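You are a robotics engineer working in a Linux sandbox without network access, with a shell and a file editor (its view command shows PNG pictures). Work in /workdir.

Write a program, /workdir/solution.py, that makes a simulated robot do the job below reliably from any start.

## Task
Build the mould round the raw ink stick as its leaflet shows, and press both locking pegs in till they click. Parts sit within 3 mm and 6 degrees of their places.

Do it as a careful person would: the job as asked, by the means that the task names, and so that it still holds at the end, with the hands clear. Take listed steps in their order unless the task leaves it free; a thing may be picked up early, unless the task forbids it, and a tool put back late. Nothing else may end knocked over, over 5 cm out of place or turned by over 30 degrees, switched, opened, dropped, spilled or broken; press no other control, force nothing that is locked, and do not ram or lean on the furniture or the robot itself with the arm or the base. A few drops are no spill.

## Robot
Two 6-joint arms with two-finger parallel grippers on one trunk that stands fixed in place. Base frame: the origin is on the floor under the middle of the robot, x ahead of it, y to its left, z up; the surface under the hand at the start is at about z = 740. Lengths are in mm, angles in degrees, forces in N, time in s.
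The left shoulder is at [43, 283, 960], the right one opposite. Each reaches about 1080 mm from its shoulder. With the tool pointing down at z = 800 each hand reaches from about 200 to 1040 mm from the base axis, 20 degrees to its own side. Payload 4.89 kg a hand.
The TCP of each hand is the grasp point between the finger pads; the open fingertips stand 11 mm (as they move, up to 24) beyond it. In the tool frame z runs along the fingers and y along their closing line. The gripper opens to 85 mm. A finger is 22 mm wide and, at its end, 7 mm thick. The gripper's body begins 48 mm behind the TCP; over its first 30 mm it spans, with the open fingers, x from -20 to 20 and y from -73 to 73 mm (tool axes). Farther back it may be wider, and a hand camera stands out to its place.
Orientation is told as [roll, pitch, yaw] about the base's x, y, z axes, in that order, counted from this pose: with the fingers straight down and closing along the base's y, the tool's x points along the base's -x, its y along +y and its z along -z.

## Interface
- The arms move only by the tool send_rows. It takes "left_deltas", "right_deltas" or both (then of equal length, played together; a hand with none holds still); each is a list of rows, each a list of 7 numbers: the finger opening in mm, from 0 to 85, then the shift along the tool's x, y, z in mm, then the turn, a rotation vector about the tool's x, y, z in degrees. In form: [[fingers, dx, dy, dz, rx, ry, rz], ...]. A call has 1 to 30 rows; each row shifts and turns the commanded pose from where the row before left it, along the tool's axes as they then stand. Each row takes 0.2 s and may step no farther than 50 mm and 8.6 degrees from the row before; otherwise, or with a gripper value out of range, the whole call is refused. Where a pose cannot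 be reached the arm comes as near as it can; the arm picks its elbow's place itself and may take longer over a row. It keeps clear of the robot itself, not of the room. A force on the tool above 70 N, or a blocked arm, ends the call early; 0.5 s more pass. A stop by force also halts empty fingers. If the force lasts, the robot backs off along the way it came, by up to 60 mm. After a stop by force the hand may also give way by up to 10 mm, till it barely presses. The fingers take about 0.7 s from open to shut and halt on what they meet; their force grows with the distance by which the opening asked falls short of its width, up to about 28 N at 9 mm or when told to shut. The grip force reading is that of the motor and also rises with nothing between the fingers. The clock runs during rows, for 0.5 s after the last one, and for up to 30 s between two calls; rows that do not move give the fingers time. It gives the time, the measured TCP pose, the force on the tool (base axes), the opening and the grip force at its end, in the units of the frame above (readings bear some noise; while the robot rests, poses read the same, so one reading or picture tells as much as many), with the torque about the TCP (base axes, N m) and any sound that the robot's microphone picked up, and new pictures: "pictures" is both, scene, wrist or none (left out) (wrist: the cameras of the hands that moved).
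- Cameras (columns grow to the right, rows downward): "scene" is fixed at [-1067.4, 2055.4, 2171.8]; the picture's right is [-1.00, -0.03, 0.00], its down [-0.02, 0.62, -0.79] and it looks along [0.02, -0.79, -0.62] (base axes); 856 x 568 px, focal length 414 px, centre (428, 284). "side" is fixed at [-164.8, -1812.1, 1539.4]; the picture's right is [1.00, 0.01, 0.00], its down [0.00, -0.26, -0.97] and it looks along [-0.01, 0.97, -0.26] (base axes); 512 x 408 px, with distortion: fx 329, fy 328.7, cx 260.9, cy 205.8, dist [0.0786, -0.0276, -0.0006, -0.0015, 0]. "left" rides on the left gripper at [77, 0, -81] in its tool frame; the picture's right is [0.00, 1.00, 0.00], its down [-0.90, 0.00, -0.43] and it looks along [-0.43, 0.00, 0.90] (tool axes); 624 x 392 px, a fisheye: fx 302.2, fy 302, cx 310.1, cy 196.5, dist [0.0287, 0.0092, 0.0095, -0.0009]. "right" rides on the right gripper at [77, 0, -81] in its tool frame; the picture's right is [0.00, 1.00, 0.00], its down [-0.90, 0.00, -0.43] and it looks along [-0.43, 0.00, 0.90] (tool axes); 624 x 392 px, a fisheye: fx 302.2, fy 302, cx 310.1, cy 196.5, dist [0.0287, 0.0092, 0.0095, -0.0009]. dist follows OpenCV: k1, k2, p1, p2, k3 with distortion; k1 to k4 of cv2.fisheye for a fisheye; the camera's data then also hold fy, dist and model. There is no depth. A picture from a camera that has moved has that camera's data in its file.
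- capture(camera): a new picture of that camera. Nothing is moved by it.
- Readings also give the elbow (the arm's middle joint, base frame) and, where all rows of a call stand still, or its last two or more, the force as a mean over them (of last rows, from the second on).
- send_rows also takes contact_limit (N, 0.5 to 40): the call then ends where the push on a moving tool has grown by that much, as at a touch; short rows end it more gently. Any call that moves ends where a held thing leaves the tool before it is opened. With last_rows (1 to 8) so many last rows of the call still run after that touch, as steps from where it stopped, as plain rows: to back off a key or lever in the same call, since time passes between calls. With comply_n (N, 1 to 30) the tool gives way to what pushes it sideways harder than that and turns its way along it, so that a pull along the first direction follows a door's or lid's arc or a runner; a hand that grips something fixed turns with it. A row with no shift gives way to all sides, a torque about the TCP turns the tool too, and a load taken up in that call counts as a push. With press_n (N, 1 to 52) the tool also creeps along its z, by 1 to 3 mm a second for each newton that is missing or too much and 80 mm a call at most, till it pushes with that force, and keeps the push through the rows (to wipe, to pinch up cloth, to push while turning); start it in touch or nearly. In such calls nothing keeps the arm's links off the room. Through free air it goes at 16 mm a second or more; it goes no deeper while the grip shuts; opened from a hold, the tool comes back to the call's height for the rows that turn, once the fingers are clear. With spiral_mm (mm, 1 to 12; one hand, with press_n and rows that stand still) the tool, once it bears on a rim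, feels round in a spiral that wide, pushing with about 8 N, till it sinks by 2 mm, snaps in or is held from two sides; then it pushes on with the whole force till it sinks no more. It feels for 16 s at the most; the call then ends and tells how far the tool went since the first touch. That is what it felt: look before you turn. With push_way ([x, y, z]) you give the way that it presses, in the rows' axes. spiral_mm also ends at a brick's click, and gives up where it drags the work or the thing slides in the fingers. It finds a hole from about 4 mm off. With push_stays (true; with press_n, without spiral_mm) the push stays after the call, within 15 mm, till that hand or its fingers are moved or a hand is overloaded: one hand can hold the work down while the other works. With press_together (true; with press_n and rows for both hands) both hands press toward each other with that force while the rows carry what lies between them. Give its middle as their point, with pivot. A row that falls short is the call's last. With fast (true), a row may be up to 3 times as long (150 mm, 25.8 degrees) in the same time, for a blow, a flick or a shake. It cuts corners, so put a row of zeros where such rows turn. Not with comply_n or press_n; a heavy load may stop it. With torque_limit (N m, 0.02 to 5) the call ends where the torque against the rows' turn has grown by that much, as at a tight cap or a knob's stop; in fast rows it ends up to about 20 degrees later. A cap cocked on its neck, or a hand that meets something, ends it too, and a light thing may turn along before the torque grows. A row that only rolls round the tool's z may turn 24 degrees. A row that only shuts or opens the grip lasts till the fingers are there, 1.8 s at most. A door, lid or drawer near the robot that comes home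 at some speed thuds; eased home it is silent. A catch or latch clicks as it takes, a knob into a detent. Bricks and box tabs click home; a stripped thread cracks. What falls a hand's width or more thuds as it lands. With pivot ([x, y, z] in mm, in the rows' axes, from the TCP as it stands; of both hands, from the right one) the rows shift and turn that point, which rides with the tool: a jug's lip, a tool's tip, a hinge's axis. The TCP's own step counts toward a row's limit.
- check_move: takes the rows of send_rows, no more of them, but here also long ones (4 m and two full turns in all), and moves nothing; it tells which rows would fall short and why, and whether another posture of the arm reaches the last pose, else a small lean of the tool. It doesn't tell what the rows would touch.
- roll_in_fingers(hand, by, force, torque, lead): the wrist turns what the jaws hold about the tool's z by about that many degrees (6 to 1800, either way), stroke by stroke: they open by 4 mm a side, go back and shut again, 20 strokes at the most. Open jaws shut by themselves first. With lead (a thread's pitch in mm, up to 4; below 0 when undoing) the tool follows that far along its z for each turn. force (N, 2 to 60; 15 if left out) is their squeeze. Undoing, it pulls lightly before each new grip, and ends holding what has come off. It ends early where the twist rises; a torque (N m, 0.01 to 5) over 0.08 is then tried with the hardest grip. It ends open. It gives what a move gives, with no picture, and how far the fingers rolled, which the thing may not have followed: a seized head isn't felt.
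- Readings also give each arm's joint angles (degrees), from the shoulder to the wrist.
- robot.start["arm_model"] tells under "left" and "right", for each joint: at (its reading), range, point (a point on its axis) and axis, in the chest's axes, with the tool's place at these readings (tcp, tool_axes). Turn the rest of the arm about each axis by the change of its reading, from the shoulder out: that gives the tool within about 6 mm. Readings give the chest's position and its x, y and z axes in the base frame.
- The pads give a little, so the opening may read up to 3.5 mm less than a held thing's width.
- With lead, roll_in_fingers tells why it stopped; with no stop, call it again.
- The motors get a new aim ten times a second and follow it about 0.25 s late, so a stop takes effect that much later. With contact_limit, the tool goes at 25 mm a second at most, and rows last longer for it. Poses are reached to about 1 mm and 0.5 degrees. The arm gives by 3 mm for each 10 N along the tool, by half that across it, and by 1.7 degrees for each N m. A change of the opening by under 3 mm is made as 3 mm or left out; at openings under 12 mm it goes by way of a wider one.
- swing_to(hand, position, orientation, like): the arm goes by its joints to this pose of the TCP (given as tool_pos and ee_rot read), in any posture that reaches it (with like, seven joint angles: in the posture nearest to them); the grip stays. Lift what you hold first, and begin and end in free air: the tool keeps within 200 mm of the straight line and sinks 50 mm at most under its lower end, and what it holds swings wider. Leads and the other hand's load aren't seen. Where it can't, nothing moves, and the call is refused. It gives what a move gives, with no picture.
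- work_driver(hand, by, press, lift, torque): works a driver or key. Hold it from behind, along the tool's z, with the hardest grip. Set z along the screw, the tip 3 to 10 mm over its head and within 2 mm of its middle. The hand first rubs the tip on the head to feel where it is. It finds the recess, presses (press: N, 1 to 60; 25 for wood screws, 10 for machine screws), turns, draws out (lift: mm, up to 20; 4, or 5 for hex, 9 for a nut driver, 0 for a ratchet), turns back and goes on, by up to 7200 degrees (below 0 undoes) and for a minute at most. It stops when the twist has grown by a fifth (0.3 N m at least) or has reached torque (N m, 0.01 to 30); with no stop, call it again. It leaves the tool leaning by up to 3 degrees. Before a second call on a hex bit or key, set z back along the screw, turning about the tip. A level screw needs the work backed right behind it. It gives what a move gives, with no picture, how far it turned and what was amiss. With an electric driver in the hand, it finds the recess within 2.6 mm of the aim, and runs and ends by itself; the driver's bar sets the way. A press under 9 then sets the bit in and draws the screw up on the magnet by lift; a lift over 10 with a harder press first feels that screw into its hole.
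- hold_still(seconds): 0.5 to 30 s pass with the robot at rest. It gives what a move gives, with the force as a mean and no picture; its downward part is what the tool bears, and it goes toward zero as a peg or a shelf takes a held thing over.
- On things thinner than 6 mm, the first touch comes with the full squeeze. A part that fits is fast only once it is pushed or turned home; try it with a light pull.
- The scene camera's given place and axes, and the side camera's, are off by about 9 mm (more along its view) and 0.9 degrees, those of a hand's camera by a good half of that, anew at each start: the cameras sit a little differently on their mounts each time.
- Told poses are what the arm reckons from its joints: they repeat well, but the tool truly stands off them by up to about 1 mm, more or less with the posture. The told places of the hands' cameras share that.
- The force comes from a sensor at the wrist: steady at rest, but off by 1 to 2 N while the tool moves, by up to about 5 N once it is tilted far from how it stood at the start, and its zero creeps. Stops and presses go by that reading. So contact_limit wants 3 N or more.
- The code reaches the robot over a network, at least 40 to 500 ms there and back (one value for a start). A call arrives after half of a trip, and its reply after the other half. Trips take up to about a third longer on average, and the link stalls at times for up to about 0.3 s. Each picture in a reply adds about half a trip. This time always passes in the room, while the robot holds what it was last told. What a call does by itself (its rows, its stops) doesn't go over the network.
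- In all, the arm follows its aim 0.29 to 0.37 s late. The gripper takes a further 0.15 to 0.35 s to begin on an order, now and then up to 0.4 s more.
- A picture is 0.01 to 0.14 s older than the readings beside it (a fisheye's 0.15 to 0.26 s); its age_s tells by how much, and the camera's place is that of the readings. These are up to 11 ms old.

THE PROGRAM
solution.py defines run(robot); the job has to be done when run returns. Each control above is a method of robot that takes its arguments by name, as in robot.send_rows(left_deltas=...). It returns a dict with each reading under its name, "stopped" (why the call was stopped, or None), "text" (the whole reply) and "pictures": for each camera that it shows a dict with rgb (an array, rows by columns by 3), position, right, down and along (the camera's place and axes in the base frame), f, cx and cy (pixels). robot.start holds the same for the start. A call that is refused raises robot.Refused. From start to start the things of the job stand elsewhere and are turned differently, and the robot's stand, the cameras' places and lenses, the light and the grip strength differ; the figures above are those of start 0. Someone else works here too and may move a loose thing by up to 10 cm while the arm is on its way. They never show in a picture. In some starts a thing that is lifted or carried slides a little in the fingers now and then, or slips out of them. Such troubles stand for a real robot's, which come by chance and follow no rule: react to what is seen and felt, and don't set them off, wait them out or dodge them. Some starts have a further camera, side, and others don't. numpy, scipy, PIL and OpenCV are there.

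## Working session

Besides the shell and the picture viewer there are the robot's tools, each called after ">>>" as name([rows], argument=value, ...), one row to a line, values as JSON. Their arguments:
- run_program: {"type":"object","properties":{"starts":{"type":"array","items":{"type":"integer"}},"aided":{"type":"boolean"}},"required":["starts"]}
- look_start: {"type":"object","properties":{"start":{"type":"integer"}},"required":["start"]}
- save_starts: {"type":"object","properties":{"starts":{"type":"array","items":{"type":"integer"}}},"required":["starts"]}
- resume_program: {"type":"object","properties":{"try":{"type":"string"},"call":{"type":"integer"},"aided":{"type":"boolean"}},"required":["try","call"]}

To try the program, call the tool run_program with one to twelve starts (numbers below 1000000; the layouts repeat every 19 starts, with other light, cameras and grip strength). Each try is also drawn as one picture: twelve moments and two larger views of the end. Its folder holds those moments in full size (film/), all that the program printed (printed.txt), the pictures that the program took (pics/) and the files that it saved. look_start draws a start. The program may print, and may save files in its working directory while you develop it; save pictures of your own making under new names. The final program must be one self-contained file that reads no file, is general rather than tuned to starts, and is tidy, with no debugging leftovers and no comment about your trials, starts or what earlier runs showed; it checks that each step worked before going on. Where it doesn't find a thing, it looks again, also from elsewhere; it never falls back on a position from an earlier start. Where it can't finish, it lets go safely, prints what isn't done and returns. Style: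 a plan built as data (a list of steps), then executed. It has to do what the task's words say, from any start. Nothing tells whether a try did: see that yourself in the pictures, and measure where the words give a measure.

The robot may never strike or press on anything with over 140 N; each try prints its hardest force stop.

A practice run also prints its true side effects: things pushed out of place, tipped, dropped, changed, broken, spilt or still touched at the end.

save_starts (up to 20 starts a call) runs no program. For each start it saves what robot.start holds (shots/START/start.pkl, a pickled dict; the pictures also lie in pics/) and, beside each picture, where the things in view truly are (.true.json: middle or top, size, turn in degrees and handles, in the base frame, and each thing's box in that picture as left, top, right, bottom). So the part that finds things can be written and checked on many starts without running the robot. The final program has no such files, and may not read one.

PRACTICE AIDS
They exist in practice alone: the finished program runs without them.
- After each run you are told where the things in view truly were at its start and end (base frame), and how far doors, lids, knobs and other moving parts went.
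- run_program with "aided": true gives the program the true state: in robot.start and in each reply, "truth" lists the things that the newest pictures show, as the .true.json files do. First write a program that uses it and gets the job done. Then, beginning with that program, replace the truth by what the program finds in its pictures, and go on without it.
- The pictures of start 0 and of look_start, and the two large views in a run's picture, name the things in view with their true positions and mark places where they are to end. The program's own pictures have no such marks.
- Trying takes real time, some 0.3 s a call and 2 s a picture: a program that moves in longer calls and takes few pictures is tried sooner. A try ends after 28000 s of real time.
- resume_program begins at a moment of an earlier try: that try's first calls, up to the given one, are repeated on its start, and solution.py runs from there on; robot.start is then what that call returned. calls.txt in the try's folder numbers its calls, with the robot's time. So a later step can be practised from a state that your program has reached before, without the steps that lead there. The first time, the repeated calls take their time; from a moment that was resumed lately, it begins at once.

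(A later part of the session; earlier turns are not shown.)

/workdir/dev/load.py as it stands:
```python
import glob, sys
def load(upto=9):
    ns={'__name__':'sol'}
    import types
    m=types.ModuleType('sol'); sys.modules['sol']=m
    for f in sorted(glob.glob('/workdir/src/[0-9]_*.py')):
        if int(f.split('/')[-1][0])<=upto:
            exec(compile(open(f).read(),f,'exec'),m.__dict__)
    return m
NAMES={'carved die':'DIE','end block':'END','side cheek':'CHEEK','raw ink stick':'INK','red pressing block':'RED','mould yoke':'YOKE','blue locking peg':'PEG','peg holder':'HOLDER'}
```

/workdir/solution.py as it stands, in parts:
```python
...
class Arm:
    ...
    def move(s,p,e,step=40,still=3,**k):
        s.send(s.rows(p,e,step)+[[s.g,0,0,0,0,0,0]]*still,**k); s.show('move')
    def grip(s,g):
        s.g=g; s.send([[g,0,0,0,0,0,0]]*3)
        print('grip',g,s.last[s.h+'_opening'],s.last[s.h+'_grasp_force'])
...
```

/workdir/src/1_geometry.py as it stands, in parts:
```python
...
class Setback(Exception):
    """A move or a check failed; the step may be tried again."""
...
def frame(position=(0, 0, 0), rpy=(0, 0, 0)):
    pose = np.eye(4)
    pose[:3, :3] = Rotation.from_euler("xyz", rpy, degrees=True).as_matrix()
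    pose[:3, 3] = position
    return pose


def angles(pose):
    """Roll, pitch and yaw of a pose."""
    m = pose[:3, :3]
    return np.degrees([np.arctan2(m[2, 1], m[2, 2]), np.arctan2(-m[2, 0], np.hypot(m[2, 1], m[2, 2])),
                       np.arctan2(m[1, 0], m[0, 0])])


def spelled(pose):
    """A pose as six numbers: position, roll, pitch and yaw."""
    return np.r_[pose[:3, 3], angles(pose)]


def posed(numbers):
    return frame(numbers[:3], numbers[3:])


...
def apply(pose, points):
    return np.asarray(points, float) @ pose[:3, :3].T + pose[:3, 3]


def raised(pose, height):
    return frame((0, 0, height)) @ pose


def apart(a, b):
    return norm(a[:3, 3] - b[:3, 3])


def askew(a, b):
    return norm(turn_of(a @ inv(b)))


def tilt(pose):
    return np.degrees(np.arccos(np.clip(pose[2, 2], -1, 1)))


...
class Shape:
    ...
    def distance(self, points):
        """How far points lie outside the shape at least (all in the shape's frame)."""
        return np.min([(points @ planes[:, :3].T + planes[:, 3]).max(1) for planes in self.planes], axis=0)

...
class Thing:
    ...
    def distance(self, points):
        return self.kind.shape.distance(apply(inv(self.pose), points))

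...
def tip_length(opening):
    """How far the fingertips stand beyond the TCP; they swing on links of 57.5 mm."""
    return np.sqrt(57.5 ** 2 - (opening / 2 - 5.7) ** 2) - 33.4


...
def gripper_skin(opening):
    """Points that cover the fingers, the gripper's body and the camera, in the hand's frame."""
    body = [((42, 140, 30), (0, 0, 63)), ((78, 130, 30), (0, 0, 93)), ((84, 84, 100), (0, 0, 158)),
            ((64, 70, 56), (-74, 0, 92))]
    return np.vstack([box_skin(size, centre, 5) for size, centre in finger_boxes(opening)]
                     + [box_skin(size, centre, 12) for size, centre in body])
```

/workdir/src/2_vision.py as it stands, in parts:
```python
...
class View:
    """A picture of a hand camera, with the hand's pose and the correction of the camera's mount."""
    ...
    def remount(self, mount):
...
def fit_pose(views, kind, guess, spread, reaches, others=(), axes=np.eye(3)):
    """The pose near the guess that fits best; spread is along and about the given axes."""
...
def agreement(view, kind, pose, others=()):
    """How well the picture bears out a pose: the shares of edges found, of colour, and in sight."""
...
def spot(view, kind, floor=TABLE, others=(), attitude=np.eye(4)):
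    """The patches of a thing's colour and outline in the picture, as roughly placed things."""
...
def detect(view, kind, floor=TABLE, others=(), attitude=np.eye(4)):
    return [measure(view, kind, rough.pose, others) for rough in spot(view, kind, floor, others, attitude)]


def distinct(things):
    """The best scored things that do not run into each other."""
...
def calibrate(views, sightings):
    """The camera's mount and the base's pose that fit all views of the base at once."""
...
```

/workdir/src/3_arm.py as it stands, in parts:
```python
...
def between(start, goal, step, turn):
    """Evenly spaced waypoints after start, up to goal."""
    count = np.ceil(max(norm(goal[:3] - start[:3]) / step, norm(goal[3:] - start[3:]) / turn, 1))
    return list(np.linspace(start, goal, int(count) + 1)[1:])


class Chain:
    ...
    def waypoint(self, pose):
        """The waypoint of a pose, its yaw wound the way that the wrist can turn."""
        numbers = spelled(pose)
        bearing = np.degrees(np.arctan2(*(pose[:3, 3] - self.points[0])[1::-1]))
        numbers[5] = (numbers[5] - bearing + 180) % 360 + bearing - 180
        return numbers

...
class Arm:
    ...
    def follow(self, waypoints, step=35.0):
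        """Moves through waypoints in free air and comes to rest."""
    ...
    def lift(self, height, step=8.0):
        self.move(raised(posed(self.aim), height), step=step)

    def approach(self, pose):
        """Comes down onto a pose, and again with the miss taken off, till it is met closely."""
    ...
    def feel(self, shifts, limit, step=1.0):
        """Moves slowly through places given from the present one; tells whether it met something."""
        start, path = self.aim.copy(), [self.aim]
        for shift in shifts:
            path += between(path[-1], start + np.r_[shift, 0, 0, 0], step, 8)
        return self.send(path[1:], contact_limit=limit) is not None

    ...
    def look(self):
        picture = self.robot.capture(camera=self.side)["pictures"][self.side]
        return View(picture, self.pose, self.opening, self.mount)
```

```bash
cd /workdir && cat > src/4_task.py <<'EOF'


# ---------------------------------------------------------------- the plan

@dataclass(eq=False)
class Step:
    action: str    # the method of Job that does it
    name: str
    kind: Kind
    seat: tuple    # the part's middle in the base's frame
    way_in: tuple = ()    # the places that it passes, from the seat; the first is clear of the mould
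    drop: float = 0.0    # how far over its seat the fingers have to let it go


SIDE_NAMES = {-1: "first", 1: "second"}
PLAN = [
    Step("fit", "lay the carved die on its pins", DIE, (0, 0, 6), [(0, 0, 15)]),
    *(Step("fit", f"set the {SIDE_NAMES[s]} end block", END, (s * 53, 0, 14), [(0, 0, 21)]) for s in SIDES),
    *(Step("fit", f"set the {SIDE_NAMES[s]} side cheek", CHEEK, (0, s * 20.9, 14),
           [(0, s * 1.6, 32), (0, s * 1.6, 24), (0, 0, 20)]) for s in SIDES),
    Step("fit", "put in the ink stick", INK, (0, 0, 18), [(0, 0, 21)], drop=12),
    Step("fit", "put in the pressing block", RED, (0, 0, 33), [(0, 0, 9)]),
    Step("fit", "lay the yoke on the posts", YOKE, (0, 0, 49), [(0, 0, 12)]),
    *(step for s in SIDES for step in (
        Step("fit", f"stick the {SIDE_NAMES[s]} peg in", PEG, (s * POST_AT, 0, 51), [(0, 0, 31)], drop=8),
        Step("press", f"press the {SIDE_NAMES[s]} peg home", PEG, (s * POST_AT, 0, 51)))),
]

TRIES = 8
SEEN = 0.6    # the score from which a thing counts as seen
EASY = 12.0    # degrees that a joint must have left
CARRY = 885.0    # the TCP's height on the way
PARKED = (380, 520, 1000)
SURVEY = [(560, 200, 1060, 0), (700, 230, 1040, 0)]    # x, y to the arm's own side, z, yaw
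SEARCH = [(620, 0, 1040, 0), (640, 380, 1040, 0), (760, 100, 1040, 80), (760, 300, 1040, -80)]
BASE_VIEWS = [((0, 0, 0), 290), ((0, 0, 90), 200), ((0, 0, -90), 200), ((0, 0, 0), 190), ((0, -30, 0), 230),
              ((0, -25, 55), 220), ((0, -25, -55), 220)]    # the hand's angles and the camera's distance
NUDGES = [(0, 0), (0, 0), (0, 1), (0, -1), (1, 0), (-1, 0)]


def width_of(kind):
    return kind.size[1]


def grasps(kind):
    """Poses of the hand, in a thing's frame, from which the fingers can take it, each with a cost."""
    tip = tip_length(width_of(kind))
    if kind is PEG:
        yield frame((-12.5, 0, 0), (0, 45, 180)) @ frame((-3.5, 0, tip - 3.5)), 0
        for turn in (0, 180):
            yield frame((-11, 0, tip - 6), (0, 0, turn)), 0
        return
    reach = min(kind.size[0] / 2 - 12, 56)
    for turn, shift in itertools.product(kind.turns, np.arange(-56, 57, 8)):
        if abs(shift) <= reach:
            yield frame((shift, 0, kind.size[2] / 2 - kind.bite + tip), (0, 0, turn)), abs(shift) / 4


def seat_poses(step, base):
    """All poses of a part that count as sitting in its seat."""
    if step.kind is PEG:
        return [base @ frame(step.seat, (0, 90, turn)) for turn in range(0, 360, 15)]
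    return [base @ frame(step.seat, (0, 0, turn)) for turn in step.kind.turns]


class Job:
    """What is known of the workplace, and the skills that the plan's steps are made of."""

    def __init__(self, robot):
        self.arms = [Arm(robot, side) for side in ("left", "right")]
        self.arm = None    # the arm at work; the other one is parked
        self.leaflets, self.loose = [], []
        self.seated = {}    # by step, with poses in the base's frame
        self.failed_grasps = []
        self.searches = itertools.cycle(itertools.product(SURVEY + SEARCH, self.arms))

    # ------------------------------------------------------------ moving among the things

    def mould(self, base):
        return [Thing(BASE, base)] + [Thing(part.kind, base @ part.pose) for part in self.seated.values()]

    def fixtures(self, arm):
        return self.leaflets + (self.mould(arm.base) if arm.base is not None else [])

    def clearance(self, arm, points, without=None):
        things = self.fixtures(arm) + [Thing(PINS, arm.base)] + self.loose
        return min(thing.distance(points).min() for thing in things if thing is not without)

    def use(self, arm):
        if arm is not self.arm:
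            self.park(next(other for other in self.arms if other is not arm))
            self.arm = arm

    def park(self, arm):
        self.travel(arm, frame(np.multiply(PARKED, (1, arm.sign, 1))))

    def travel(self, arm, pose):
        """Goes up, across and down to a pose, drawing back on the way where a leaflet is near."""
        start, goal = arm.aim, arm.chain.waypoint(pose)
        if norm(goal[:2] - start[:2]) < 15 and norm(goal[3:] - start[3:]) < 15:
            return arm.follow([goal], step=15)
        skin = gripper_skin(arm.asked)[::3]
        if arm.held:
            skin = np.vstack([skin, apply(arm.held.pose, arm.held.kind.shape.points)])
        up, over = (np.r_[end[:2], max(end[2], CARRY), end[3:]] for end in (start, goal))
        for back in (1000, 800, 720, 640, 560):
            route = [up] + [np.r_[min(end[0], back), end[1:]] for end in (up, over)] + [over]
            poses = [posed(point) for a, b in zip(route[1:], route[2:3]) for point in between(a, b, 25, 10)]
            if all(leaflet.distance(apply(pose, skin)).min() > 6 for leaflet in self.leaflets for pose in poses):
                break
        if up[2] > start[2]:
            arm.follow([up], step=15)
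        arm.follow(route[1:] + [goal], step=25 if arm.held else 40)

    # ------------------------------------------------------------ looking

    def look_from(self, arm, x, y, z, yaw):
        self.use(arm)
        self.travel(arm, frame((x, y * arm.sign, z), (0, 0, yaw)))
        return arm.look()

    def note_leaflets(self, views):
        found = [leaflet for view in views for leaflet in spot(view, LEAFLET) if leaflet.score > 0.5]
        self.leaflets = []
        for leaflet in sorted(found, key=lambda leaflet: -leaflet.score):
            if all(apart(leaflet.pose, other.pose) > 400 for other in self.leaflets):
                self.leaflets.append(leaflet)

    def take_stock(self, arm, view):
        """Puts what a view shows of the loose things in place of what was known of that area."""
        fixtures = self.fixtures(arm)
        found = [thing for kind in LOOSE_KINDS for thing in detect(view, kind, others=fixtures)]
        hidden = [thing for thing in self.loose if agreement(view, thing.kind, thing.pose, fixtures)[2] < 0.95]
        self.loose = distinct(thing for thing in found + hidden if thing.score > SEEN
                              and min(fixed.distance([thing.pose[:3, 3]])[0] for fixed in fixtures) > 0)

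    def viewpoint(self, arm, base, rpy, distance):
        """A pose with the base in the middle of the picture, or as near to it as the arm reaches."""
        centred = frame(base[:3, 3] + (0, 0, 15), rpy) @ frame((77 - 0.43 * distance, 0, 0.9 * distance - 81))
        inward = arm.chain.points[0] - base[:3, 3]
        for shift in range(0, 80, 15):
            pose = frame(shift * inward / norm(inward) * (1, 1, 0)) @ centred
            if arm.chain.ease(pose) > EASY:
                return pose
        return None

    def calibrate_camera(self, arm, rough):
        views, sightings = [], []
        for pose in (self.viewpoint(arm, rough, *way) for way in BASE_VIEWS):
            if pose is not None:
                self.travel(arm, pose)
                view = arm.look()
                base = sight_base(view)
                if base.score > 0.5:
                    views.append(view)
                    sightings.append(base.pose)
        if len(views) < 3:
            raise Setback("the base was not seen well enough")
        mount, base = calibrate(views, sightings)
        for view in views:
            view.remount(mount)
        if np.median([agreement(view, BASE, base)[0] for view in views]) < 0.6:
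            raise Setback("the views of the base do not agree")
        arm.mount = mount
        arm.base = base if base[1, 0] > 0 else base @ frame(rpy=(0, 0, 180))

    def survey(self):
        """Finds the base and the leaflets, calibrates both cameras, and takes stock of the parts."""
        views = {arm: [self.look_from(arm, *place) for place in SURVEY] for arm in self.arms}
        every_view = sum(views.values(), [])
        self.note_leaflets(every_view)
        base = max(map(sight_base, every_view), key=lambda thing: thing.score)
        for place, arm in itertools.product(SEARCH, self.arms):
            if base.score < 0.5:
                base = sight_base(self.look_from(arm, *place))
        if base.score < 0.5:
            raise Setback("the mould's base was not found")
        for arm in reversed(self.arms):
            self.use(arm)
            self.calibrate_camera(arm, frame((*base.pose[:2, 3], TABLE + PLATE[2])))
            for view in views[arm]:
                view.remount(arm.mount)
        self.note_leaflets(every_view)
        for arm in self.arms:
            for view in views[arm]:
                self.take_stock(arm, view)

    def find(self, kind, near=None):
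        """A loose part of this kind, sought from other places where none is known."""
        for _ in range(2 * len(SURVEY + SEARCH)):
            known = [thing for thing in self.loose if thing.kind is kind]
            if known:
                return min(known, key=lambda thing: -thing.score if near is None else apart(thing.pose, near))
            place, arm = next(self.searches)
            self.take_stock(arm, self.look_from(arm, *place))
        raise Setback(f"no {kind.name} was found")

    def measure_held(self, arm, view):
        """Finds how the part sits in the fingers now."""
        hand, kind = arm.pose, arm.held.kind
        guess = hand @ arm.held.pose
        pose = fit_pose([view], kind, guess, (2, 0.3, 1, 0.3, 2, 0.3), (2, 1, 0.5, 0.5), axes=hand[:3, :3])
        found, colour, _ = agreement(view, kind, pose)
        if found * min(1, colour / 0.6) < 0.5:
            raise Setback(f"the {kind.name} is not seen in the fingers")
        arm.held.pose = inv(hand) @ pose

    def measure_base(self, arm, view):
        """The base's pose as the arm reckons it in its present posture."""
        others = self.mould(arm.base)[1:] + self.loose
        if arm.held:
            others.append(Thing(arm.held.kind, arm.pose @ arm.held.pose))
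        return fit_pose([view], BASE, arm.base, (1, 1, 0.2, 0.05, 0.05, 0.3), (1.5, 0.8, 0.5), others)

    # ------------------------------------------------------------ picking up and putting down

    def seating(self, arm, step, held, base):
        """The easiest pose of the hand that brings a part, held like this, to its seat; or None."""
        skin, choices = gripper_skin(width_of(step.kind) + 6), []
        for seat in seat_poses(step, base):
            hand = raised(seat, step.drop) @ inv(held)
            if tilt(hand) < 60 and self.clearance(arm, apply(hand, skin)) > 0.3:
                ease = arm.chain.ease(hand, raised(hand, CARRY - hand[2, 3]))
                nearness = askew(hand, arm.pose) < 10 and arm.held is not None
                if ease > EASY - 4 * nearness:
                    choices.append((min(ease, 45) + 100 * nearness - abs(angles(hand)[2]) / 10, hand))
        return max(choices, key=lambda choice: choice[0], default=(0, None))[1]

    def choose_grasp(self, thing, step, direct_only=False):
        """The arm and the hand's pose (in the thing's frame) that take a part best; or None."""
        skin, choices = gripper_skin(width_of(thing.kind) + 9), []
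        for grasp, cost in grasps(thing.kind):
            hand = thing.pose @ grasp
            room = self.clearance(self.arm, apply(hand, skin), without=thing)
            cost += 15 * sum(apart(hand, other) < 5 and askew(hand, other) < 20 for other in self.failed_grasps)
            for arm in self.arms if room > 1 else ():
                ease = arm.chain.ease(hand, raised(hand, CARRY - hand[2, 3]))
                if ease > EASY:
                    choices.append((cost - 3 * min(room, 6) - min(ease, 40) / 5 - 2 * (arm is self.arm), arm, grasp))
        choices.sort(key=lambda choice: choice[0])
        for cost, arm, grasp in choices:
            if cost < choices[0][0] + 25 and self.seating(arm, step, inv(grasp), arm.base) is not None:
                return arm, grasp
        return None if direct_only or not choices else choices[0][1:]

    def pick(self, step):
        thing, looked = self.find(step.kind), None
        for _ in range(6):
            choice = self.choose_grasp(thing, step)
            if choice is None:
                self.loose.remove(thing)
                raise Setback(f"the fingers cannot get at the {step.kind.name}")
            arm, grasp = choice
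            hand = thing.pose @ grasp
            if looked is not None and arm is self.arm and apart(hand, looked) < 20 and askew(hand, looked) < 20:
                return self.take(arm, thing, grasp)
            self.use(arm)
            arm.asked, looked = OPEN, hand
            self.travel(arm, raised(hand, CARRY - hand[2, 3]))
            self.take_stock(arm, arm.look())
            thing = self.find(step.kind, near=thing.pose)
        raise Setback(f"the {step.kind.name} was not found where it had been seen")

    def take(self, arm, thing, grasp):
        """Comes down on a part, with a last close look, and shuts the fingers on it."""
        kind = thing.kind
        arm.asked = width_of(kind) + 9
        arm.move(raised(thing.pose @ grasp, 30), step=20)
        others = [other for other in self.fixtures(arm) + self.loose if other is not thing]
        seen = measure(arm.look(), kind, thing.pose, others)
        if seen.score < 0.5 or apart(seen.pose, thing.pose) > 4:
            raise Setback(f"the {kind.name} has moved")
        hand = seen.pose @ grasp
        self.failed_grasps.append(hand)
        arm.move(raised(hand, 22))
        if arm.feel([(0, 0, -22)], limit=7, step=2):
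            raise Setback(f"the fingers met something at the {kind.name}")
        arm.grip(SHUT)
        if not -4.5 < arm.opening - width_of(kind) < 1.5:
            raise Setback(f"the fingers missed the {kind.name}")
        self.failed_grasps.pop()
        self.loose.remove(thing)
        arm.held = Thing(kind, inv(arm.pose) @ measure(arm.look(), kind, seen.pose, others).pose)
        return arm

    def let_go(self, arm):
        """Opens the fingers a little and draws them up."""
        arm.grip(min(OPEN, max(arm.opening, 0) + 8))
        arm.held = None
        arm.lift(max(30.0, CARRY - 25 - arm.aim[2]))

    def set_down(self, arm, step):
        """Lays the held part on a free spot of the table from where it can be taken to its seat."""
        kind, skin = arm.held.kind, gripper_skin(width_of(step.kind) + 9)
        spots = sorted(itertools.product(range(-240, 241, 40), range(100, 221, 30)), key=lambda spot: norm(spot))
        for (u, v), yaw in itertools.product(spots, range(0, 360, 30)):
            thing = Thing(kind, arm.base @ frame((u, v, kind.size[2] / 2 - PLATE[2]), (0, 0, yaw)))
            hand = thing.pose @ inv(arm.held.pose)
            if (self.clearance(arm, apply(thing.pose, kind.shape.points)) > 22
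                    and self.clearance(arm, apply(hand, skin)) > 8 and arm.chain.ease(hand, raised(hand, 110)) > EASY
                    and self.choose_grasp(thing, step, direct_only=True)):
                break
        else:
            raise Setback(f"there is no room to lay the {kind.name} down")
        self.travel(arm, raised(hand, 25))
        arm.feel([(0, 0, -27)], limit=5)
        self.let_go(arm)
        self.loose.append(thing)

    # ------------------------------------------------------------ the plan's actions

    def line_up(self, arm, step, nudge):
        """Brings the held part over the way in by sight; returns the hand's pose for the seat, and the base."""
        base, height = arm.base, None
        for _ in range(5):
            hand = self.seating(arm, step, arm.held.pose, base)
            if hand is None:
                return None, base
            entry = frame(base[:3, :3] @ np.add(step.way_in[0], (*nudge, -step.drop))) @ hand
            if height is None:
                height = max(25.0, CARRY - 15 - entry[2, 3])
                self.travel(arm, raised(entry, height))
            elif apart(entry, arm.pose) < 0.6 and askew(entry, arm.pose) < 0.25:
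                break
            else:
                arm.approach(entry)
            view = arm.look()
            self.measure_held(arm, view)
            base = self.measure_base(arm, view)
        return hand, base

    def insert(self, arm, step):
        """Lowers the held part into its seat by touch; tells whether it could be held right for that."""
        for nudge in NUDGES:
            hand, base = self.line_up(arm, step, nudge)
            if hand is None:
                return False
            way = np.array([*step.way_in[1:], (0, 0, step.drop - 1.5)]) - step.way_in[0]
            arm.feel(way @ base[:3, :3].T, limit=10)
            if arm.pose[2, 3] - hand[2, 3] < 2:
                return True
            arm.lift(step.way_in[0][2] + 5)
        raise Setback(f"the {step.kind.name} does not go in")

    def fit(self, step):
        arm = self.pick(step)
        if self.seating(arm, step, arm.held.pose, arm.base) is None or not self.insert(arm, step):
            self.set_down(arm, step)
            raise Setback(f"the {step.kind.name} has to be taken anew")
        part = arm.pose @ arm.held.pose
        seat = min(seat_poses(step, arm.base), key=lambda seat: askew(seat, part))
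        self.let_go(arm)
        view = arm.look()
        base = self.measure_base(arm, view)
        seen = measure(view, step.kind, part if step.kind is PEG else seat, self.mould(base), spread=(1, 1, 2, 1, 1, 2))
        self.seated[step] = Thing(step.kind, inv(base) @ seen.pose)

    def press(self, step):
        head = frame((*step.seat[:2], step.seat[2] + PEG.size[0] / 2 + tip_length(SHUT)), (0, 0, -90))
        arm = self.arm
        hand = arm.base @ head
        arm.asked = SHUT
        self.travel(arm, raised(hand, 22))
        arm.feel([(0, 0, -22)], limit=4)
        arm.feel([(0, 0, -25)], limit=38, step=0.85)
        arm.lift(40)

    def recover(self):
        arm = self.arm
        if arm.held and arm.opening > width_of(arm.held.kind) - 5:
            raise RuntimeError("still holding")
        self.let_go(arm)


def run(robot):
    job = Job(robot)
    job.survey()
    for step in PLAN:
        for _ in range(TRIES):
            try:
                getattr(job, step.action)(step)
                break
            except Setback as setback:
                print(f"{step.name}: {setback}")
                job.recover()
        else:
            print("Not done:", "; ".join(left.name for left in PLAN[PLAN.index(step):]))
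            break
    job.park(job.arm)
EOF
cat > dev/hooks.py <<'EOF'


# ---------------------------------------------------------------- development hooks
import pickle, time as _time
_N = [0]
_STATE = {}

def _fmt(x):
    if isinstance(x, np.ndarray) and x.shape == (4, 4):
        return str(spelled(x).round(2).tolist())
    if isinstance(x, Thing):
        return f"{x.kind.name}:{x.score:.2f}@{_fmt(x.pose)}"
    if isinstance(x, Step):
        return x.name
    if isinstance(x, Arm):
        return x.side
    if isinstance(x, (list, tuple)):
        return "[" + ", ".join(_fmt(v) for v in x) + "]"
    if isinstance(x, View):
        return f"view{x.number}"
    if isinstance(x, np.ndarray):
        return str(x.round(2).tolist())
    return str(x)

def _wrap(cls, name, after=None, before=False):
    inner = getattr(cls, name)
    def outer(self, *a, **k):
        if before:
            print(f"> {name} {_fmt(a)}")
        r = inner(self, *a, **k)
        if after:
            after(self, r, *a, **k)
        return r
    setattr(cls, name, outer)

_look = Arm.look
def _look2(self):
    reply = self.robot.capture(camera=self.side)
    picture = reply["pictures"][self.side]
    view = View(picture, self.pose, self.opening, self.mount)
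    view.number = _N[0]; _N[0] += 1
    meta = dict(picture={k: v for k, v in picture.items() if k != "rgb"}, hand=self.pose, opening=self.opening, mount=self.mount, side=self.side, base=self.base,
                held=None if not self.held else (self.held.kind.name, self.held.pose), truth=reply.get("truth"))
    job = _STATE.get("job")
    if job:
        meta["loose"] = [(t.kind.name, t.pose) for t in job.loose]
        meta["seated"] = [(t.kind.name, t.pose) for t in job.seated.values()]
        meta["leaflets"] = [t.pose for t in job.leaflets]
    meta["png"] = cv2.imencode(".png", picture["rgb"][:, :, ::-1])[1]
    pickle.dump(meta, open(f"v{view.number:03d}.pkl", "wb"))
    print(f"  view{view.number} t={self.reply['time']} {self.side} {_fmt(self.pose)} open {self.opening}")
    return view
Arm.look = _look2

def _sent(self, r, waypoints, **k):
    sound = [line for line in self.heard.split("\n") if not line.startswith(("time", "left_", "right_", "chest"))]
    if r or k or any(sound):
        print(f"  send t={self.reply['time']} {k} -> {r} | {sound} at {_fmt(self.pose)} aim {self.aim.round(2).tolist()} F {self.reply[self.side + '_wrist_force']} T {self.reply[self.side + '_wrist_torque']} open {self.opening}")
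_wrap(Arm, "send", _sent)
_wrap(Arm, "grip", lambda s, r, o: print(f"  grip {o:.1f} -> {s.opening} force {s.reply[s.side + '_grasp_force']}"))
_wrap(Arm, "approach", lambda s, r, p: print(f"  approach miss {_fmt(inv(p) @ s.pose)}"))
_wrap(Job, "__init__", lambda s, r, *a: _STATE.update(job=s))
_wrap(Job, "take_stock", lambda s, r, *a: print("  stock", [f"{t.kind.name}:{t.score:.2f}@{spelled(t.pose)[[0, 1, 5]].round().tolist()}" for t in s.loose]))
_wrap(Job, "note_leaflets", lambda s, r, *a: print("  leaflets", _fmt(s.leaflets)))
_wrap(Job, "calibrate_camera", lambda s, r, arm, *a: print("  calibrated", arm.side, _fmt(arm.mount), _fmt(arm.base)))
_wrap(Job, "measure_held", lambda s, r, arm, *a: print("  held", _fmt(arm.held)))
_wrap(Job, "take", lambda s, r, arm, t, g: print("  taken", _fmt(arm.held), "planned", _fmt(inv(g))), before=True)
_wrap(Job, "measure_base", lambda s, r, arm, *a: print("  base", _fmt(inv(arm.base) @ r)))
_wrap(Job, "fit", lambda s, r, step: print("  seated", _fmt(s.seated.get(step))), before=True)
for _name in ("press", "set_down", "recover", "line_up"):
    _wrap(Job, _name, before=True)
_measure = measure
def measure(view, kind, guess, *a, **k):
    r = _measure(view, kind, guess, *a, **k)
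    import sys
    if sys._getframe(1).f_code.co_name not in ("<listcomp>", "detect", "sight_base"):
        print(f"  measure {sys._getframe(1).f_code.co_name} {_fmt(r)} from {_fmt(guess)}")
    return r
_sight = sight_base
def sight_base(view):
    r = _sight(view); print("  sight", _fmt(r)); return r
EOF
cat > build.sh <<'EOF'
#!/bin/bash
cd /workdir
cat src/[0-9]_*.py > solution.py
if [ "$1" != final ]; then cat dev/hooks.py >> solution.py; fi
python3 -c "import solution" && rm -rf __pycache__ && wc -l solution.py
EOF
chmod +x build.sh; cp solution.py dev/explore_old.py; ./build.sh
cat > dev/t_leaf.py <<'EOF'
import sys,pickle,json,time; sys.path.insert(0,'/workdir/dev')
from load import *
import numpy as np, cv2
S=load(2)
for st in sys.argv[1:]:
    s=pickle.load(open(f'/workdir/shots/{st}/start.pkl','rb'))
    for h in ('left','right'):
        v=S.View(s['pictures'][h],S.frame(s[h+'_tool_pos'],s[h+'_ee_rot']),85,np.eye(4))
        t0=time.time()
        L=S.spot(v,S.LEAFLET); b=S.sight_base(v)
        print(st,h,[(round(l.score,2),S.spelled(l.pose)[[0,1,5]].round().tolist()) for l in L], round(b.score,2), S.spelled(b.pose).round(1), round(time.time()-t0,1))
EOF
python3 dev/t_leaf.py 0 3 7 8 9 11 12
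```

```text
1190 solution.py
0 left [(np.float32(0.55), [860.0, 68.0, 90.0]), (np.float32(0.36), [640.0, 148.0, 99.0]), (np.float32(0.36), [960.0, 772.0, 91.0])] 0.83 [ 7.339e+02  4.920e+01  7.703e+02  4.000e-01 -1.000e-01  9.000e+01] 0.3
0 right [(np.float32(0.44), [832.0, -868.0, 91.0]), (np.float32(0.38), [864.0, 288.0, 94.0]), (np.float32(0.36), [648.0, 180.0, 99.0])] 0.8 [ 7.409e+02  5.470e+01  7.639e+02  1.000e-01 -8.000e-01  9.050e+01] 0.4
3 left [(np.float32(0.48), [588.0, 156.0, 89.0]), (np.float32(0.46), [924.0, -328.0, 92.0]), (np.float32(0.4), [808.0, 696.0, 91.0])] 0.82 [ 6.934e+02 -4.000e+00  7.632e+02  9.000e-01  5.000e-01  9.000e+01] 0.3
3 right [(np.float32(0.61), [812.0, 16.0, 88.0]), (np.float32(0.43), [588.0, 156.0, 88.0]), (np.float32(0.35), [912.0, 244.0, 82.0])] 0.83 [ 6.927e+02  7.700e+00  7.596e+02  2.000e-01 -4.000e-01  9.010e+01] 0.3
7 left [(np.float32(0.48), [580.0, -140.0, 80.0]), (np.float32(0.47), [896.0, -432.0, 94.0]), (np.float32(0.35), [912.0, 772.0, 96.0])] 0.88 [ 6.869e+02 -1.060e+02  7.659e+02  5.000e-01  5.000e-01  8.990e+01] 0.3
7 right [(np.float32(0.46), [592.0, -88.0, 80.0]), (np.float32(0.44), [928.0, -192.0, 89.0]), (np.float32(0.42), [900.0, -280.0, 91.0])] 0.89 [ 6.965e+02 -9.830e+01  7.642e+02  3.000e-01 -7.000e-01  8.970e+01] 0.3
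8 left [(np.float32(0.68), [808.0, 688.0, 90.0]), (np.float32(0.36), [816.0, 908.0, 90.0])] 0.8 [ 7.017e+02 -5.440e+01  7.548e+02  3.000e-01  2.000e-01  8.960e+01] 0.4
8 right [(np.float32(0.47), [912.0, -84.0, 94.0]), (np.float32(0.41), [780.0, -868.0, 91.0])] 0.83 [ 6.974e+02 -4.480e+01  7.468e+02  2.000e-01 -5.000e-01  9.080e+01] 0.3
9 left [(np.float32(0.5), [512.0, 32.0, 80.0]), (np.float32(0.45), [952.0, -96.0, 94.0]), (np.float32(0.42), [808.0, 796.0, 91.0]), (np.float32(0.41), [928.0, -128.0, 93.0]), (np.float32(0.4), [816.0, 208.0, 90.0])] 0.79 [ 7.019e+02  1.025e+02  7.685e+02 -3.000e-01  6.000e-01  9.030e+01] 0.3
9 right [(np.float32(0.5), [900.0, 160.0, 94.0]), (np.float32(0.47), [512.0, 56.0, 80.0]), (np.float32(0.45), [876.0, 276.0, 80.0]), (np.float32(0.43), [968.0, -804.0, 92.0]), (np.float32(0.43), [788.0, -696.0, 91.0]), (np.float32(0.39), [808.0, 236.0, 89.0])] 0.83 [ 6.986e+02  1.021e+02  7.585e+02 -6.000e-01 -0.000e+00  9.030e+01] 0.6
11 left [(np.float32(0.62), [796.0, 660.0, 89.0]), (np.float32(0.53), [792.0, 40.0, 89.0]), (np.float32(0.48), [560.0, -68.0, 90.0])] 0.87 [ 6.930e+02 -5.350e+01  7.599e+02  5.000e-01  4.000e-01  9.000e+01] 0.3
11 right [(np.float32(0.73), [792.0, -8.0, 89.0]), (np.float32(0.47), [564.0, -132.0, 90.0])] 0.88 [699.1 -48.5 753.5  -0.    0.   90. ] 0.5
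12 left [(np.float32(0.65), [804.0, 672.0, 90.0]), (np.float32(0.39), [936.0, 48.0, 98.0]), (np.float32(0.39), [824.0, 92.0, 94.0]), (np.float32(0.35), [924.0, 920.0, 85.0])] 0.86 [ 7.011e+02 -4.920e+01  7.621e+02 -3.000e-01  1.000e-01  9.030e+01] 0.4
12 right [(np.float32(0.77), [816.0, -4.0, 89.0]), (np.float32(0.55), [780.0, -964.0, 91.0]), (np.float32(0.42), [916.0, 216.0, 80.0])] 0.8 [ 6.957e+02 -4.630e+01  7.636e+02 -3.000e-01 -6.000e-01  9.030e+01] 0.6
```

>>> run_program(starts=[0])

```text
start 0: the program crashed; ended at 322 s after 129 calls; force stops 0; side effects: mould end is still touched; picture: runs/008_start0/film.png
truly, at the start (base frame, mm): carved die middle [740.0, 258.0, 746.0], turned -124.0 degrees; end block middle [722.0, 367.0, 754.0], turned -42.0 degrees; side cheek middle [720.0, -196.0, 754.0], turned -179.0 degrees; end block middle [825.0, -39.0, 754.0], turned -19.0 degrees; side cheek middle [762.0, -116.0, 754.0], turned 157.0 degrees; raw ink stick middle [569.0, 162.0, 746.0], turned 92.0 degrees; red pressing block middle [596.0, 257.0, 749.0], turned -31.0 degrees; mould yoke middle [663.0, 83.0, 746.0], turned 105.0 degrees; blue locking peg middle [593.0, -236.0, 749.0], turned -179.0 degrees; blue locking peg middle [554.0, -26.0, 749.0], turned 117.0 degrees; peg holder middle [617.0, -148.0, 756.0], turned -90.0 degrees; mould leaflet middle [954.0, 64.0, 873.0], turned -89.0 degrees; brass brush cap middle [670.0, 535.0, 761.0], turned -90.0 degrees
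truly, at the end (base frame, mm): carved die middle [747.0, 50.0, 766.0], turned -90.0 degrees; end block middle [747.0, -2.0, 774.0], turned -179.0 degrees; side cheek middle [720.0, -196.0, 754.0], turned -179.0 degrees; end block middle [744.0, 103.0, 841.0], turned 91.0 degrees; side cheek middle [762.0, -116.0, 754.0], turned 157.0 degrees; raw ink stick middle [569.0, 162.0, 746.0], turned 92.0 degrees; red pressing block middle [596.0, 257.0, 749.0], turned -31.0 degrees; mould yoke middle [663.0, 83.0, 746.0], turned 105.0 degrees; blue locking peg middle [593.0, -236.0, 749.0], turned -179.0 degrees; blue locking peg middle [554.0, -26.0, 749.0], turned 117.0 degrees; mould leaflet middle [954.0, 64.0, 873.0], turned -89.0 degrees; peg holder middle [617.0, -148.0, 756.0], turned -90.0 degrees; pocket brush middle [589.0, 585.0, 752.0], turned 0.0 degrees; brush rest middle [590.0, 600.0, 746.0], turned -90.0 degrees; white mixing dish middle [670.0, 612.0, 749.0], turned -90.0 degrees; cork stopper middle [747.0, 537.0, 751.0], turned -90.0 degrees
sure take end block:0.93@[825.0, -38.96, 753.78, -0.04, -0.01, 70.02] from [824.68, -38.86, 753.83, -0.03, -0.0, 70.65]
  taken end block:1.00@[2.2, -1.06, -29.32, -0.14, 0.09, 89.32] planned [-0.0, 0.0, -28.75, 0.0, -0.0, 90.0]
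> line_up [right, set the second end block, [0, 0]]
  send t=316.5 {} -> None | ["right joints allow a turn about the tool's z of: [130.0, -210.0]"] at [823.3, -38.4, 885.3, 0.1, 0.1, -19.3] aim [824.66, -38.85, 885.0, 0.0, -0.03, -19.35] F [0.1, 0.1, -0.4] T [-0.02, 0.01, 0.02] open 23.9
  send t=322.0 {} -> None | ["right joints allow a turn about the tool's z of: [230.0, -110.0]"] at [744.4, 101.7, 870.5, -0.1, 0.1, 90.8] aim [745.18, 100.82, 870.0, 0.05, 0.14, 90.69] F [0.0, 0.0, -0.1] T [0.0, -0.01, 0.04] open 23.9
  view37 t=322.0 right [744.4, 101.7, 870.5, -0.1, 0.1, 90.8] open 23.9
set the second end block: the end block is not seen in the fingers
> recover []
Traceback (most recent call last):
  File "solution.py", line 1101, in run
    getattr(job, step.action)(step)
    ~~~~~~~~~~~~~~~~~~~~~~~~~^^^^^^
  File "solution.py", line 1139, in outer
    r = inner(self, *a, **k)
  File "solution.py", line 1067, in fit
    if self.seating(arm, step, arm.held.pose, arm.base) is None or not self.insert(arm, step):
                                                                       ~~~~~~~~~~~^^^^^^^^^^^
  File "solution.py", line 1055, in insert
    hand, base = self.line_up(arm, step, nudge)
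                 ~~~~~~~~~~~~^^^^^^^^^^^^^^^^^^
  File "solution.py", line 1139, in outer
    r = inner(self, *a, **k)
  File "solution.py", line 1048, in line_up
    self.measure_held(arm, view)
    ~~~~~~~~~~~~~~~~~^^^^^^^^^^^
  File "solution.py", line 1139, in outer
    r = inner(self, *a, **k)
  File "solution.py", line 925, in measure_held
    raise Setback(f"the {kind.name} is not seen in the fingers")
<run_path>.Setback: the end block is not seen in the fingers

During handling of the above exception, another exception occurred:

Traceback (most recent call last):
  File "solution.py", line 1105, in run
    job.recover()
    ~~~~~~~~~~~^^
  File "solution.py", line 1139, in outer
    r = inner(self, *a, **k)
  File "solution.py", line 1091, in recover
    raise RuntimeError("still holding")
RuntimeError: still holding
```

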